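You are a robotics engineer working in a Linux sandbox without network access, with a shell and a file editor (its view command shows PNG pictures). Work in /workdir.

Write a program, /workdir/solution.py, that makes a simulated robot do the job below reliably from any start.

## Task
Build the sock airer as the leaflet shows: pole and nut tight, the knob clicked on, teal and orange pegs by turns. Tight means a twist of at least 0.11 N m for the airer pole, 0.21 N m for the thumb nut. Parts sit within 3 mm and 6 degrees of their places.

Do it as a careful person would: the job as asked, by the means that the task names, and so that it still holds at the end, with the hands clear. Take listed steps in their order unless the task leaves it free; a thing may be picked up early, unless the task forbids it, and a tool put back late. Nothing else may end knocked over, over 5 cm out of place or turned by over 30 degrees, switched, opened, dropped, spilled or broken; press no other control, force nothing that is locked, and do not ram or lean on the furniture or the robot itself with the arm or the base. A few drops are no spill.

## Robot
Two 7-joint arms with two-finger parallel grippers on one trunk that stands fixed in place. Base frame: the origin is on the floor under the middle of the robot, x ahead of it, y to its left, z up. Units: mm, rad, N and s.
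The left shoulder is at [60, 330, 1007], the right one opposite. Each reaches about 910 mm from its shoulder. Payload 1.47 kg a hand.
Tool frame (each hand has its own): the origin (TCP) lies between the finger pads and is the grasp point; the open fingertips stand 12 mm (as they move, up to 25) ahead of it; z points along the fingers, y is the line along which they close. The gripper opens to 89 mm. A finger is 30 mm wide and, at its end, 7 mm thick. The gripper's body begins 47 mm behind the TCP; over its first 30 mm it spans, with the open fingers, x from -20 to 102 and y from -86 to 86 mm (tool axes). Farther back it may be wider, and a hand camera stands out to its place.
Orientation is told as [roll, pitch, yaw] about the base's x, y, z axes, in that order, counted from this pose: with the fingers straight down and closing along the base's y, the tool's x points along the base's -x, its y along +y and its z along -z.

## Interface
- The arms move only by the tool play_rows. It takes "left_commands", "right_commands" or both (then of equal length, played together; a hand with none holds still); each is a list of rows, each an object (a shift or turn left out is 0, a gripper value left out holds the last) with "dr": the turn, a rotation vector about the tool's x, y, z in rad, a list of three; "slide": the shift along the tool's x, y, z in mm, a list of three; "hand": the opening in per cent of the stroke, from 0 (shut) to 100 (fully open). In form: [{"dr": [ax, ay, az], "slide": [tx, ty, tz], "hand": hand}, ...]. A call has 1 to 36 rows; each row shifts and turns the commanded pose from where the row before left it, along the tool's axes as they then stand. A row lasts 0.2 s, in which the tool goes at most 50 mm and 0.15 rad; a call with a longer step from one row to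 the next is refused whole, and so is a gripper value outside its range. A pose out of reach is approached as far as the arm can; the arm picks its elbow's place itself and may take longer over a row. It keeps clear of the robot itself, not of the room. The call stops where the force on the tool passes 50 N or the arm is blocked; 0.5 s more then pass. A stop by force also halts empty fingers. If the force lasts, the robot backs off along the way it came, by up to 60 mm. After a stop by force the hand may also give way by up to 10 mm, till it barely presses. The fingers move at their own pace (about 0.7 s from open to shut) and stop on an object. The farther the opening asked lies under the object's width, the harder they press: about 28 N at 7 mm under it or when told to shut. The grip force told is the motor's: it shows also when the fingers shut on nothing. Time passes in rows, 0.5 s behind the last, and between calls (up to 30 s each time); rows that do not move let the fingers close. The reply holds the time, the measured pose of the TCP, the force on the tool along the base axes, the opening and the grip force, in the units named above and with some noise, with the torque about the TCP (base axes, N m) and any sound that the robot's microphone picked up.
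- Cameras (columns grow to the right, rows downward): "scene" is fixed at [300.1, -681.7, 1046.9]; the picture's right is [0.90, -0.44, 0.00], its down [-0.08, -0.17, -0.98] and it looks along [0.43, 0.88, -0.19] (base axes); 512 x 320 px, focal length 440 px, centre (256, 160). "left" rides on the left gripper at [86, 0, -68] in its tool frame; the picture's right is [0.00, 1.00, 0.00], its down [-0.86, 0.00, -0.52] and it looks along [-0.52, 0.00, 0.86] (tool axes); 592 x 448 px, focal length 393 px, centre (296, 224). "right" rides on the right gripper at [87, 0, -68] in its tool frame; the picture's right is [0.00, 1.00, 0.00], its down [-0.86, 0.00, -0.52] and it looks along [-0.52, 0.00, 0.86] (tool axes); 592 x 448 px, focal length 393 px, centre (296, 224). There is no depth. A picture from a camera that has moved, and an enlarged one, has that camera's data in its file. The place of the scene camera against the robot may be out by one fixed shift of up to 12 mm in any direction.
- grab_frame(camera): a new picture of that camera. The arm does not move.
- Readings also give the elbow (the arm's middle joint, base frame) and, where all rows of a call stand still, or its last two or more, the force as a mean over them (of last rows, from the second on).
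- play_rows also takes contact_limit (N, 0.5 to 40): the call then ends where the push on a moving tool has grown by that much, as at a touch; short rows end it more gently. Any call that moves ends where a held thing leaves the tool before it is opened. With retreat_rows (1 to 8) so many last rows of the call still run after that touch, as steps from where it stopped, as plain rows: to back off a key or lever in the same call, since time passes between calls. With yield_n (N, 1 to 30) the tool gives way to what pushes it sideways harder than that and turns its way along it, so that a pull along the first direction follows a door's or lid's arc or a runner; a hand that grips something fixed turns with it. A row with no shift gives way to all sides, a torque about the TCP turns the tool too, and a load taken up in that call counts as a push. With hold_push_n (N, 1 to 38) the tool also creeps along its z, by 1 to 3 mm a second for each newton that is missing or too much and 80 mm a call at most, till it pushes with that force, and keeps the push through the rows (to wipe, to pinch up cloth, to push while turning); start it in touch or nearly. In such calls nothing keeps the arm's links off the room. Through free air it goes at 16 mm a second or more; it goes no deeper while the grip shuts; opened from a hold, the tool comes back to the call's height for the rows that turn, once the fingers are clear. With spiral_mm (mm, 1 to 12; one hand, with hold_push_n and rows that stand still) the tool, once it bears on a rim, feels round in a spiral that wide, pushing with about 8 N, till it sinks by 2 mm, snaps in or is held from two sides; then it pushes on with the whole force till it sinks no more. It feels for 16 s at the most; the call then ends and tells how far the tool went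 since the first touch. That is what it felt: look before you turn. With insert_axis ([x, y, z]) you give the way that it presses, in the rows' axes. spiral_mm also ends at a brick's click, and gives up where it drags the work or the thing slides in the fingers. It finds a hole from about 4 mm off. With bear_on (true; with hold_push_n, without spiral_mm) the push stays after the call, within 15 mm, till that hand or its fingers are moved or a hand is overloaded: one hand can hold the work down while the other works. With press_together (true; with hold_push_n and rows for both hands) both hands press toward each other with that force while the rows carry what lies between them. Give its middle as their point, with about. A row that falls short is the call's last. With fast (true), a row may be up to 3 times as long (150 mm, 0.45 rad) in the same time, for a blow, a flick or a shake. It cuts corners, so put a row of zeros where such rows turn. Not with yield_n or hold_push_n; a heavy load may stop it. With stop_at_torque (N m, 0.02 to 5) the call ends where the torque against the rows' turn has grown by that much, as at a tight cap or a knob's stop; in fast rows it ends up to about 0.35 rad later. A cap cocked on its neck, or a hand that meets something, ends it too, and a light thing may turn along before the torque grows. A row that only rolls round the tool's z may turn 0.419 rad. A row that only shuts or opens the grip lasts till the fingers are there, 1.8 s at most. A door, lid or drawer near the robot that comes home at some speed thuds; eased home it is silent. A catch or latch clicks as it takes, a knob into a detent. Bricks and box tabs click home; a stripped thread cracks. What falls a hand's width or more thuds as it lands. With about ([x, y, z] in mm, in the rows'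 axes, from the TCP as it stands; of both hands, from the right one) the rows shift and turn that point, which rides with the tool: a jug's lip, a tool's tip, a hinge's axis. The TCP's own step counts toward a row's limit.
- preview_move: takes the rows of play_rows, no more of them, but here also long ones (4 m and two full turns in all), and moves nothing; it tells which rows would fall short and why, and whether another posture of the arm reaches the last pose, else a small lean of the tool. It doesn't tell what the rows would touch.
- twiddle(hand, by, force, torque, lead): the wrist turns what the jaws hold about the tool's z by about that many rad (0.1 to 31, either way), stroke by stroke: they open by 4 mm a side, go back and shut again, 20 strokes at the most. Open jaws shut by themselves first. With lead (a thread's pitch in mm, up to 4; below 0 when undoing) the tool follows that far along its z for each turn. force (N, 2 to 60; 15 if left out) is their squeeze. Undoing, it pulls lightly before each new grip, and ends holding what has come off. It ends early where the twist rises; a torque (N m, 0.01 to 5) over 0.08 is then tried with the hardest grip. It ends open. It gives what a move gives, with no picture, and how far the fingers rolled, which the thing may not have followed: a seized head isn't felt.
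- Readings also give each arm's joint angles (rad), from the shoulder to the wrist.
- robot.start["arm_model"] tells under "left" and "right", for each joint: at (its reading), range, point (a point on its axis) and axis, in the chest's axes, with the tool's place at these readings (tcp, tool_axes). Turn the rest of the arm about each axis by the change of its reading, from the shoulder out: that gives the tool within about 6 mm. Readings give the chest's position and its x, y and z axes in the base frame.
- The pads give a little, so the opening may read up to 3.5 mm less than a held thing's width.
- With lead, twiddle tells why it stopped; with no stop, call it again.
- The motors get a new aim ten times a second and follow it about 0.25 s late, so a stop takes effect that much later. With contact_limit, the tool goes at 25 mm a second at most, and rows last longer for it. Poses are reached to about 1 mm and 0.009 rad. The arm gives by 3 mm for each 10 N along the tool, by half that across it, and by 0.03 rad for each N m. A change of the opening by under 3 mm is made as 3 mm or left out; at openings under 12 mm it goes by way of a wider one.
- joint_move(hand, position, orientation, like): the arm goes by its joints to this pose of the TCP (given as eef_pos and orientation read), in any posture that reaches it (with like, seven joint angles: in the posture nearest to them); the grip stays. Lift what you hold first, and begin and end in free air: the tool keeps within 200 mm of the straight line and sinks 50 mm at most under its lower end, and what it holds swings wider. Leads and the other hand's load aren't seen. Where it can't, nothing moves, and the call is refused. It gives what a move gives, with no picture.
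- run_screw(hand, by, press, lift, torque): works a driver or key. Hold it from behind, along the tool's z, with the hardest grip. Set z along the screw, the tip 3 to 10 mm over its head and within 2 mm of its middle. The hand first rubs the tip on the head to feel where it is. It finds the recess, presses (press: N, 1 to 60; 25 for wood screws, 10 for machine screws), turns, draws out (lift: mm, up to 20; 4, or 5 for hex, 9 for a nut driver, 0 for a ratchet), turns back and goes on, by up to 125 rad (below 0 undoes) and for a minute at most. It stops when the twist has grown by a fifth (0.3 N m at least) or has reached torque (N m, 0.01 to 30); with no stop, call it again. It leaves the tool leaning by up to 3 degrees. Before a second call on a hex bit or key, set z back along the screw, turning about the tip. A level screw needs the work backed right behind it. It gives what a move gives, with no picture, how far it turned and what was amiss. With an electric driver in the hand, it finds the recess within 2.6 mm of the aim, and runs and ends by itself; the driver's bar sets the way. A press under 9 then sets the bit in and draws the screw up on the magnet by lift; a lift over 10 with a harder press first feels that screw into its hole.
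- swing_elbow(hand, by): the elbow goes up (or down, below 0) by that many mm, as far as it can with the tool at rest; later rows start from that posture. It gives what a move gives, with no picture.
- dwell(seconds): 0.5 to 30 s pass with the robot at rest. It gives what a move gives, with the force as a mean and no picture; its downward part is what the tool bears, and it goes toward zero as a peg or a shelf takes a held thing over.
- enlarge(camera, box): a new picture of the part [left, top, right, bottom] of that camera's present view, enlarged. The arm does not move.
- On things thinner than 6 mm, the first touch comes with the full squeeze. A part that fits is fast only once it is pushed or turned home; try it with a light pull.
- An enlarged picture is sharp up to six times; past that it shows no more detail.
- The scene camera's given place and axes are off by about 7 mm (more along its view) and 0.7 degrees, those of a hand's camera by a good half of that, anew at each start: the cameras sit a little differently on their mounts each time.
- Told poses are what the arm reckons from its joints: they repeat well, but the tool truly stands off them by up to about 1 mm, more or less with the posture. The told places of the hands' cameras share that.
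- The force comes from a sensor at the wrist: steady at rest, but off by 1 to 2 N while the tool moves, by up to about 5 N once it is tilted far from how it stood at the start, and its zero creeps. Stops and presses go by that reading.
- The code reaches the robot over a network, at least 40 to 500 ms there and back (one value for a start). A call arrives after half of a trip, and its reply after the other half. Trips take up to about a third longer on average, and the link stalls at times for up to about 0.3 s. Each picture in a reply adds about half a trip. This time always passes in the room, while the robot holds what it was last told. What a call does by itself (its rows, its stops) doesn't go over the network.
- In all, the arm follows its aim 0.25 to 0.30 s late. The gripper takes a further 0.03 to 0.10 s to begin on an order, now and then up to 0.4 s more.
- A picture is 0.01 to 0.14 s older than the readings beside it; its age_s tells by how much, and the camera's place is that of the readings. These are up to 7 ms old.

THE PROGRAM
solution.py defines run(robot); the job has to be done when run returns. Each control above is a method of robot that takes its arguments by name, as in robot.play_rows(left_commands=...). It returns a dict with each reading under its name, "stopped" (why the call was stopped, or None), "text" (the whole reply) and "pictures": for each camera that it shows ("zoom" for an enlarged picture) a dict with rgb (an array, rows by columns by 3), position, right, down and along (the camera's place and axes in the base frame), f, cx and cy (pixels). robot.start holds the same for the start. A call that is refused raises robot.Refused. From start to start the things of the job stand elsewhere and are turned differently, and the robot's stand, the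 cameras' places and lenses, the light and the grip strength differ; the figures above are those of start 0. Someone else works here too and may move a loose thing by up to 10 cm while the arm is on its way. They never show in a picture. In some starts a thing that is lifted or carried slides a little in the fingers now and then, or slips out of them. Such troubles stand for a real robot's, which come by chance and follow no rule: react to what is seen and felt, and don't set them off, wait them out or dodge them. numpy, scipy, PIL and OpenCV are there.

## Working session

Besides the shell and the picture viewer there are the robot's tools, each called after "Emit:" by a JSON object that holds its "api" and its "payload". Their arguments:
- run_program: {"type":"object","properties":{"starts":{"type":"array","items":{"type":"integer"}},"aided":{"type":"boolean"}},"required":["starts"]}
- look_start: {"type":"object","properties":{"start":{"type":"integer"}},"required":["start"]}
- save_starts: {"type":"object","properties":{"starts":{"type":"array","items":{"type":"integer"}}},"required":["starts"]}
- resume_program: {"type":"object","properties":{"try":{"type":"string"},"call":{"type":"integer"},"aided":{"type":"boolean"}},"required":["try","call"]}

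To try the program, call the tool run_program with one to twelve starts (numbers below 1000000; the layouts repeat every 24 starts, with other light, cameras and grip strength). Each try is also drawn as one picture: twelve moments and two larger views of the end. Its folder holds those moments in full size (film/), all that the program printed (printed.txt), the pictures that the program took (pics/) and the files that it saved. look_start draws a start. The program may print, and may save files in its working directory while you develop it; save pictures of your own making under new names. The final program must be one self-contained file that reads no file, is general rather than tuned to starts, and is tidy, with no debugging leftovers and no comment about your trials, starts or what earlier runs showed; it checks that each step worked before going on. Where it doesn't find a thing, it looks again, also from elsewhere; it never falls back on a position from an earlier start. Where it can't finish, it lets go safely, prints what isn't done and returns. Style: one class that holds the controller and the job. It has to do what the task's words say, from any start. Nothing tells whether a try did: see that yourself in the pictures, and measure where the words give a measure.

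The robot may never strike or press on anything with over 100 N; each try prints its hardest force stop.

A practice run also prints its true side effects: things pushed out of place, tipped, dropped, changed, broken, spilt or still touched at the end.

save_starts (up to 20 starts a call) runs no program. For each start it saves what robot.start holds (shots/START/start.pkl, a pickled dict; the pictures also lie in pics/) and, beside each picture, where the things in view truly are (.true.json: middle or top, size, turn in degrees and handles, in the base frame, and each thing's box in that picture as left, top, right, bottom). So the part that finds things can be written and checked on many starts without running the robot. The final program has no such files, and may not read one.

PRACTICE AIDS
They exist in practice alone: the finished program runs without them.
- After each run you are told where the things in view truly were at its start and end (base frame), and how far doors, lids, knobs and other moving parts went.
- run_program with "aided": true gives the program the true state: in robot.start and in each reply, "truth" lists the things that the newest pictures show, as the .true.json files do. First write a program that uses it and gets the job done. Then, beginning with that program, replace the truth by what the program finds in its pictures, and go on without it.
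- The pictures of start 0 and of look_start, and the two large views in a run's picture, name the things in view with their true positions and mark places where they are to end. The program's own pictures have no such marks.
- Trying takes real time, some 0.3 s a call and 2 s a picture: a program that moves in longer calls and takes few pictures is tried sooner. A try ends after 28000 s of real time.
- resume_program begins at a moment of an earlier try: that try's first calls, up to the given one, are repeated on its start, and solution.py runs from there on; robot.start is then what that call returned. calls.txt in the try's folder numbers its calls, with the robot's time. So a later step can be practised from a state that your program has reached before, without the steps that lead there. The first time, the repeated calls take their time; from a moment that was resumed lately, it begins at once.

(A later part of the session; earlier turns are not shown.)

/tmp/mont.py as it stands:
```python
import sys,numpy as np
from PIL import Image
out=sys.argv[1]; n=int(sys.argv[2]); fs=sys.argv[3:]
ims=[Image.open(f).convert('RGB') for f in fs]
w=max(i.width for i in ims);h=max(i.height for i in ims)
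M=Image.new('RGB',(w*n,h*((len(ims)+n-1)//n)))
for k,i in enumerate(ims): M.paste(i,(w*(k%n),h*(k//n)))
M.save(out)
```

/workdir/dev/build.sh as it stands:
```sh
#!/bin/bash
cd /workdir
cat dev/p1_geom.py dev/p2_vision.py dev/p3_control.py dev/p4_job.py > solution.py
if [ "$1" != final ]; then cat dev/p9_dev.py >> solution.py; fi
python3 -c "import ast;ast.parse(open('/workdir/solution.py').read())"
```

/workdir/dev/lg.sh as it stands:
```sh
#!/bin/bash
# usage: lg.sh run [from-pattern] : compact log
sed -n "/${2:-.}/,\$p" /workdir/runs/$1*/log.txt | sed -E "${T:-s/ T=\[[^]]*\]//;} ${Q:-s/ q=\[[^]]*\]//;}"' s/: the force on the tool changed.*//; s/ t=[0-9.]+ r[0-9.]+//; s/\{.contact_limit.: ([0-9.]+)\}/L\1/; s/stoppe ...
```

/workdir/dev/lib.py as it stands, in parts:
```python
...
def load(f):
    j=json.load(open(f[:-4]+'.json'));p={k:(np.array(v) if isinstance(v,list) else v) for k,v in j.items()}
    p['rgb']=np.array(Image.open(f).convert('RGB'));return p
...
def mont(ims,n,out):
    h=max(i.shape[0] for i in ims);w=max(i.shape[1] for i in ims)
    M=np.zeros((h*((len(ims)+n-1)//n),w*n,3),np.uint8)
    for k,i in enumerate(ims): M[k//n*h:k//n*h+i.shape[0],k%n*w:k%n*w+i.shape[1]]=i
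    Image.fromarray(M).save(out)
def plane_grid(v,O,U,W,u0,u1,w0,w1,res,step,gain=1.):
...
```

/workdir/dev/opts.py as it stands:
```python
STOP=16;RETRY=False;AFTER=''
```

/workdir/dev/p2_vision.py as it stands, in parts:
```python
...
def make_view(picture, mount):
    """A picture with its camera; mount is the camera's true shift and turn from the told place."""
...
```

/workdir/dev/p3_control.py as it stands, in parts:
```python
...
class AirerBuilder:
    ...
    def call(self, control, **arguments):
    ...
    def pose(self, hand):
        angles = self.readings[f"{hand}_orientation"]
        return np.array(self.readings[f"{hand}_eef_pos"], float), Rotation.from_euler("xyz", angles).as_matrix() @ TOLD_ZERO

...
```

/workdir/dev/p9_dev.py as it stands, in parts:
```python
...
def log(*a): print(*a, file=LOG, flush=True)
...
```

```bash
cd /workdir && grep -E "^#33[0-8]|^#30[1-5]" runs/025*/log.txt | cut -c1-250; cd runs/025*; python3 /tmp/mont.py /tmp/m.png 3 fit_0279_disc.jpg fit_0290_nut.jpg fit_0299_nut.jpg fit_0300_pole.jpg fit_0309_nut.jpg fit_0328_nut.jpg fit_0327_knob.jpg fit_0352_peg.jpg fit_0353_arm.jpg
```

```text
#301 t=774.7 r1.2 play_2 r p=[599.3, 208.5, 986.4] F=[-0.8, 0.1, -0.9] T=[0.03, -0.12, -0.07] w=29.2 q=[0.8 0.6 -0.0 1.4 0.0 0.6 -0.0] held=[601.54 211.04 951.89]  
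#302 t=776.1 r1.1 play_3 r p=[598.6, 207.9, 981.7] F=[-0.5, 0.0, -0.8] T=[0.01, -0.06, -0.03] w=29.2 q=[0.8 0.6 -0.0 1.4 0.0 0.5 -0.0] held=[600.84 210.44 947.19]  
#303 t=780.2 r10.7 play_18 r p=[597.6, 207.6, 959.1] F=[-0.8, -0.3, -0.1] T=[0.03, -0.01, -0.04] w=29.2 q=[0.8 0.6 -0.0 1.4 0.0 0.5 -0.0] held=[599.8  210.17 924.59] {'contact_limit': 6.0} stopped in row 17 (right hand): the force on the tool changed
#304 t=781.4 r2.5 play_1 r p=[598.5, 208.0, 959.1] F=[-0.5, -0.1, 0.0] T=[0.02, -0.06, -0.02] w=39.2 q=[0.8 0.6 -0.0 1.4 0.0 0.5 -0.0]   
#305 t=782.9 r0.8 play_4 r p=[598.2, 207.8, 991.0] F=[-0.5, -0.2, -0.3] T=[0.05, -0.08, -0.03] w=39.6 q=[0.8 0.6 -0.0 1.4 0.0 0.6 -0.0]   
#330 t=1002.9 r0.9 play_3 l p=[598.1, 210.0, 983.9] F=[0.4, -0.2, 0.5] T=[0.05, 0.1, 0.0] w=24.4 q=[0.1 0.1 0.1 2.0 0.0 0.7 0.0] held=[599.79 209.59 947.6 ]  
#331 t=1006.4 r5.1 play_12 l p=[598.8, 209.4, 972.0] F=[-0.2, 0.1, 1.3] T=[0.05, 0.05, 0.01] w=24.4 q=[0.1 0.1 0.1 2.0 -0.0 0.7 0.0] held=[600.42 209.   935.69] {'contact_limit': 6.0} stopped in row 12 (left hand): the force on the tool changed by as
#332 t=1007.5 r1.5 play_1 l p=[598.8, 209.4, 971.9] F=[-0.1, -0.3, 0.5] T=[0.06, 0.03, 0.02] w=34.8 q=[0.1 0.1 0.1 2.0 -0.0 0.7 0.0]   
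#333 t=1009.5 r0.9 play_6 l p=[598.2, 209.8, 1012.1] F=[0.1, -0.2, 0.6] T=[0.04, 0.06, 0.01] w=34.8 q=[0.1 0.0 0.1 2.0 0.0 0.8 0.0]   
#334 t=1011.9 r1.2 play_8 l p=[600.4, 210.2, 1008.0] F=[-0.3, -0.3, 0.1] T=[0.05, -0.03, 0.0] w=0.0 q=[0.1 0.3 0.1 1.6 -0.0 1.3 0.0]   
#335 t=1013.2 r0.7 play_3 l p=[600.1, 210.4, 999.9] F=[-0.1, -0.3, 0.0] T=[0.03, 0.0, 0.01] w=0.0 q=[0.1 0.3 0.1 1.6 -0.0 1.3 0.0]   
#336 t=1019.6 r9.1 play_28 l p=[601.8, 209.4, 988.8] F=[-4.3, 1.2, 21.6] T=[0.06, 0.1, 0.01] w=0.0 q=[0.1 0.3 0.1 1.7 -0.0 1.2 0.0]  {'contact_limit': 36.0} heard: snap
#337 t=1020.9 r2.3 play_3 l p=[600.8, 209.4, 1012.4] F=[-0.6, -0.5, -0.1] T=[0.07, -0.08, 0.0] w=0.0 q=[0.1 0.3 0.1 1.6 -0.0 1.3 0.0]   
```

View /tmp/m.png

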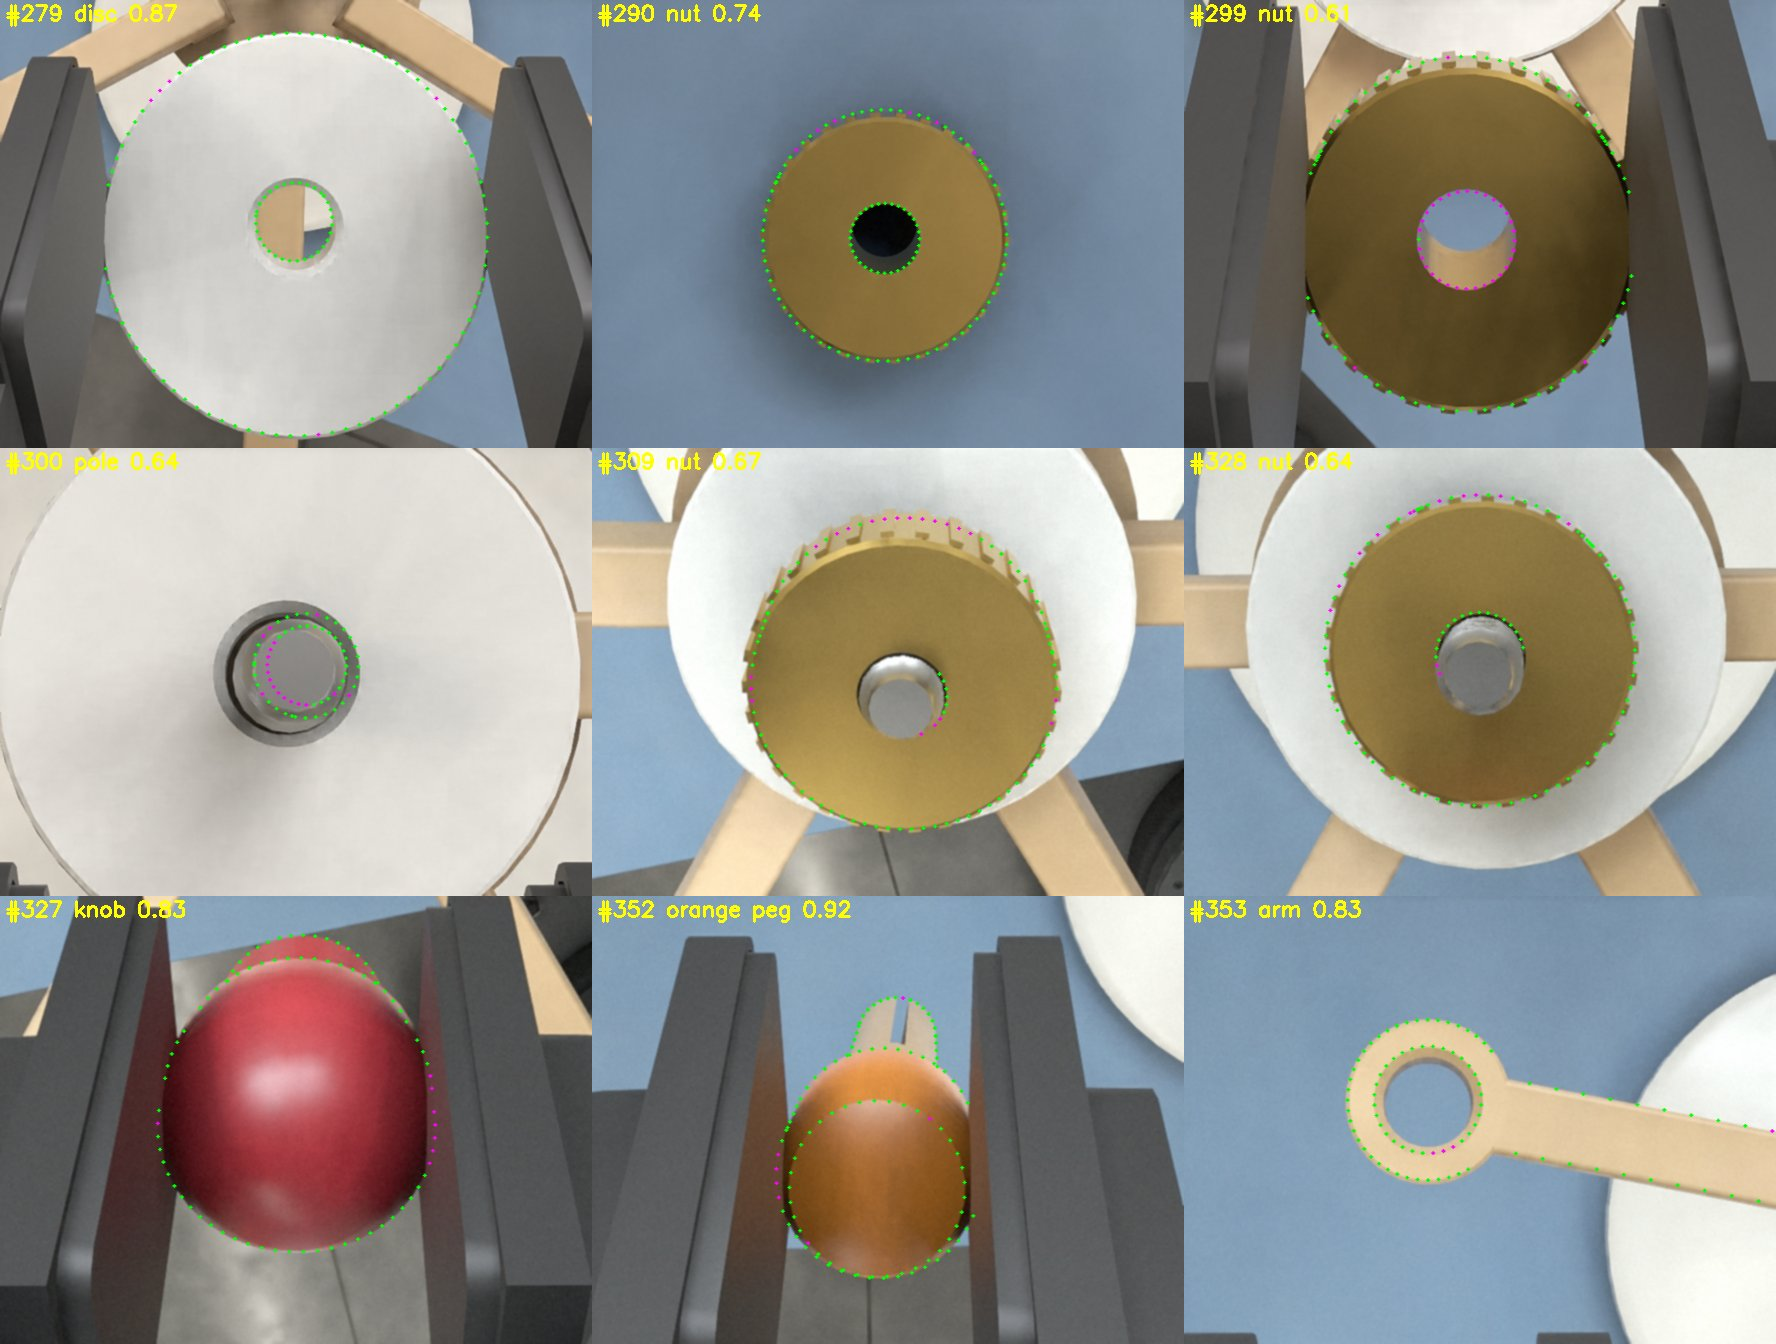

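```bash
cd /workdir
cat > dev/exp.py <<'EOF'
h='left'
d.readings.update(d.robot.start); d.aim[h]=d.pose(h)[1]
def truth():
    r=d.call('grab_frame', camera='scene')
    log('  TRUTH', [(x['name'],x['centre'][2],x['yaw']) for x in r['truth'] if x['name'] in('airer pole','airer foot','thumb nut','airer hub','clamp disc')])
truth()
for tq,by in ((0.07,5),(0.14,1),(0.2,1),(0.25,1),(0.3,1),(0.35,1),(0.45,1)):
    d.call('twiddle', hand=h, by=by, force=60, torque=tq, lead=1.25)
    truth()
EOF
echo "STOP=0;RETRY=False;AFTER=open('/workdir/dev/exp.py').read()" > dev/opts.py; dev/build.sh
```

```text
(no output)
```

Emit:
{"api": "resume_program", "payload": {"try": "025_start4", "call": 313, "aided": true}}

```text
start 4: the program ran to its end; ended at 1057 s after 15 calls; force stops 0; side effects: none; picture: runs/026_start4/film.png
truly, at the start (base frame, mm): airer foot middle [714.0, 235.0, 756.0], turned -98.0 degrees; bearing bush middle [824.0, -127.0, 753.0], turned -96.0 degrees; airer hub middle [660.0, 46.0, 752.0], turned -112.0 degrees; airer arm middle [574.0, 493.0, 762.0], turned -95.0 degrees; dolly peg middle [644.0, -147.0, 781.0], turned -58.0 degrees; airer arm middle [616.0, 489.0, 762.0], turned -95.0 degrees; dolly peg middle [665.0, -181.0, 781.0], turned -58.0 degrees; airer arm middle [657.0, 485.0, 762.0], turned -95.0 degrees; dolly peg middle [686.0, -215.0, 781.0], turned -58.0 degrees; airer arm middle [699.0, 481.0, 762.0], turned -95.0 degrees; dolly peg middle [678.0, -126.0, 781.0], turned -58.0 degrees; airer arm middle [741.0, 478.0, 762.0], turned -95.0 degrees; dolly peg middle [699.0, -160.0, 781.0], turned -58.0 degrees; airer arm middle [783.0, 474.0, 762.0], turned -95.0 degrees; dolly peg middle [720.0,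 -194.0, 781.0], turned -58.0 degrees; clamp disc middle [831.0, -62.0, 753.0], turned -96.0 degrees
truly, at the end (base frame, mm): airer foot middle [600.0, 210.0, 756.0], turned -102.0 degrees; bearing bush middle [600.0, 209.0, 868.0], turned -102.0 degrees; airer hub middle [600.0, 210.0, 885.0], turned -103.0 degrees; airer arm middle [652.0, 161.0, 894.0], turned -43.0 degrees; airer arm middle [585.0, 141.0, 894.0], turned -103.0 degrees; airer arm middle [616.0, 278.0, 895.0], turned 78.0 degrees; airer arm middle [549.0, 257.0, 895.0], turned 137.0 degrees; airer arm middle [533.0, 189.0, 894.0], turned -163.0 degrees; airer arm middle [667.0, 230.0, 895.0], turned 17.0 degrees; clamp disc middle [600.0, 210.0, 914.0], turned -98.0 degrees; airer pole middle [600.0, 210.0, 851.0], turned -62.0 degrees; thumb nut middle [600.0, 210.0, 926.0], turned -136.0 degrees; top knob middle [585.0, -67.0, 755.0], turned -101.0 degrees; arm rest middle [680.0, 499.0, 752.0], turned -95.0 degrees; leaflet middle [982.0, 268.0, 873.0], turned -106.0 degrees; peg block middle [682.0, -171.0, 758.0], turned -58.0 degrees
/workdir/runs/025_start4/ck_978.5_600.2_-500.0.pkl 8.43750000000001
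real 247 cpu 1
```

```bash
cd /workdir && W=260 dev/lg.sh 026
```

```text
 TRUTH [('airer foot', 756.0, -102.0), ('airer hub', 885.0, -103.0), ('clamp disc', 915.0, -96.0), ('airer pole', 851.0, -62.0)]
#319 twidd0 l p=[600.6, 209.2, 945.1] F=[-0.2, -0.1, 0.0] w=44.4 {'by': 5, 'torque': 0.07} fingers rolled: 3.194 strokes: 4 stopped: the twist at the wrist rose to the torque asked for
 TRUTH [('airer foot', 756.0, -102.0), ('airer hub', 885.0, -103.0), ('clamp disc', 914.0, -98.0), ('airer pole', 851.0, -62.0), ('thumb nut', 926.0, -83.0)]
#321 twidd0 l p=[600.7, 208.8, 945.1] F=[-0.2, -0.3, 0.0] w=44.4 {'by': 1, 'torque': 0.14} fingers rolled: 0.017 strokes: 2 stopped: the twist at the wrist rose to the torque asked for
 TRUTH [('airer foot', 756.0, -102.0), ('airer hub', 885.0, -103.0), ('clamp disc', 914.0, -98.0), ('airer pole', 851.0, -62.0), ('thumb nut', 926.0, -101.0)]
#323 twidd0 l p=[600.5, 208.6, 945.3] F=[-0.3, -0.4, 0.3] w=44.4 {'by': 1, 'torque': 0.2} fingers rolled: 0.017 strokes: 2 stopped: the twist at the wrist rose to the torque asked for
 TRUTH [('airer foot', 756.0, -102.0), ('airer hub', 885.0, -102.0), ('clamp disc', 914.0, -97.0), ('airer pole', 851.0, -61.0), ('thumb nut', 926.0, -110.0)]
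#325 twidd0 l p=[600.6, 208.4, 945.2] F=[-0.4, -0.3, 0.2] w=44.4 {'by': 1, 'torque': 0.25} fingers rolled: 0.017 strokes: 2 stopped: the twist at the wrist rose to the torque asked for
 TRUTH [('airer foot', 756.0, -102.0), ('airer hub', 885.0, -102.0), ('clamp disc', 914.0, -97.0), ('airer pole', 851.0, -61.0), ('thumb nut', 926.0, -118.0)]
#327 twidd0 l p=[600.6, 208.2, 945.0] F=[-0.5, -0.2, 0.2] w=44.4 {'by': 1, 'torque': 0.3} fingers rolled: 0.017 strokes: 2 stopped: the twist at the wrist rose to the torque asked for
 TRUTH [('airer foot', 756.0, -102.0), ('airer hub', 885.0, -103.0), ('clamp disc', 914.0, -98.0), ('airer pole', 851.0, -61.0), ('thumb nut', 926.0, -125.0)]
#329 twidd0 l p=[600.7, 208.1, 944.6] F=[-0.2, -0.5, 0.4] w=44.4 {'by': 1, 'torque': 0.35} fingers rolled: 0.017 strokes: 2 stopped: the twist at the wrist rose to the torque asked for
 TRUTH [('airer foot', 756.0, -102.0), ('airer hub', 885.0, -102.0), ('clamp disc', 914.0, -97.0), ('airer pole', 851.0, -61.0), ('thumb nut', 926.0, -131.0)]
#331 twidd0 l p=[600.6, 208.0, 944.2] F=[-0.5, -0.3, 0.2] w=44.4 {'by': 1, 'torque': 0.45} fingers rolled: 0.017 strokes: 2 stopped: the twist at the wrist rose to the torque asked for
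 TRUTH [('airer foot', 756.0, -102.0), ('airer hub', 885.0, -103.0), ('clamp disc', 914.0, -98.0), ('airer pole', 851.0, -62.0), ('thumb nut', 926.0, -136.0)]
```

```bash
cd /workdir && cat dev/lib.py; ls runs/025*/pics | head -30
```

```text
import os,pickle,json,sys
from PIL import Image
for f in ('p1_geom.py','p2_vision.py'):
    exec(compile(open('/workdir/dev/'+f).read(),f,'exec'))
def load(f):
    j=json.load(open(f[:-4]+'.json'));p={k:(np.array(v) if isinstance(v,list) else v) for k,v in j.items()}
    p['rgb']=np.array(Image.open(f).convert('RGB'));return p
MOUNT4={'right':np.array([-2.16,-1.8,-1.8,-.00172,.00374,-.00042]),'left':np.array([3.5,2.4,14.7,-.00367,.00309,.00052])}
def overlay(view,founds,scale=1,gain=1.):
    im=np.clip(255*(np.clip(view.image,0,255)/255)**(1/gain),0,255).astype(np.uint8).copy()
    if scale!=1: im=cv2.resize(im,None,fx=scale,fy=scale,interpolation=cv2.INTER_CUBIC)
    for f in founds:
        if not hasattr(f,'outline'): continue
        uv=project(view,f.outline[:,:3]@f.axes.T+f.place)*scale
        for p,c in zip(uv,f.edges.clear):
            if np.abs(p).max()<5000: cv2.circle(im,(int(p[0]*16-8),int(p[1]*16-8)),20,(0,255,0) if c else (255,0,255),-1,cv2.LINE_AA,4)
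    return im
def mont(ims,n,out):
    h=max(i.shape[0] for i in ims);w=max(i.shape[1] for i in ims)
    M=np.zeros((h*((len(ims)+n-1)//n),w*n,3),np.uint8)
    for k,i in enumerate(ims): M[k//n*h:k//n*h+i.shape[0],k%n*w:k%n*w+i.shape[1]]=i
    Image.fromarray(M).save(out)
def plane_grid(v,O,U,W,u0,u1,w0,w1,res,step,gain=1.):
    u=np.arange(u0,u1,res);w=np.arange(w1,w0,-res)
    P=np.asarray(O,float)+u[None,:,None]*U+w[:,None,None]*W
    im=np.clip(255*(np.clip(sample(v.image,project(v,P)),0,255)/255)**(1/gain),0,255).astype(np.uint8).copy();g=im.copy()
    for a in np.arange(np.ceil(u0/step)*step,u1,step):
        x=int(round((a-u0)/res));cv2.line(g,(x,0),(x,len(w)),(255,255,0),1);cv2.putText(im,'%d'%a,(x+1,10),0,.33,(255,0,0));cv2.putText(g,'%d'%a,(x+1,10),0,.33,(255,0,0))
    for a in np.arange(np.ceil(w0/step)*step,w1,step):
        y=int(round((w1-a)/res));cv2.line(g,(0,y),(len(u),y),(255,255,0),1);cv2.putText(im,'%d'%a,(0,y-1),0,.33,(255,0,0));cv2.putText(g,'%d'%a,(0,y-1),0,.33,(255,0,0))
    return cv2.addWeighted(im,.7,g,.3,0)
np.set_printoptions(precision=3,suppress=True,linewidth=150)
320_zoom.json
320_zoom.png
329_zoom.json
329_zoom.png
330_zoom.json
330_zoom.png
340_zoom.json
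340_zoom.png
350_zoom.json
350_zoom.png
351_zoom.json
351_zoom.png
360_zoom.json
360_zoom.png
372_zoom.json
372_zoom.png
381_zoom.json
381_zoom.png
382_zoom.json
382_zoom.png
394_left.json
394_left.png
397_zoom.json
397_zoom.png
407_zoom.json
407_zoom.png
408_zoom.json
408_zoom.png
```

```bash
cd /workdir && cat > /tmp/t.py <<'EOF'
exec(open('/workdir/dev/lib.py').read())
ck=pickle.load(open('/workdir/runs/025_start4/ck_978.5_600.2_-500.0.pkl','rb'))[1]
M=ck['mount'];print(M)
P='/workdir/runs/025_start4/pics/'
ims=[]
for f,h,c in (('340','right',(549.21,30.07,754)),('351','right',(600.2,210.3,919)),('382','left',(600.19,209.97,933))):
    v=make_view(load(P+f+'_zoom.png'),M[h])
    r=18 if f!='351' else 9
    ims.append(plane_grid(v,c,np.array([1.,0,0]),np.array([0,1.,0]),-r,r,-r,r,r/300,2 if r>10 else 1))
mont(ims,3,'/tmp/m.png')
EOF
python3 /tmp/t.py
```

```text
{'left': array([ 3.696,  2.67 , 14.994, -0.001,  0.002, -0.001]), 'right': array([-2.381, -2.121, -2.095, -0.003,  0.005, -0.001])}
```

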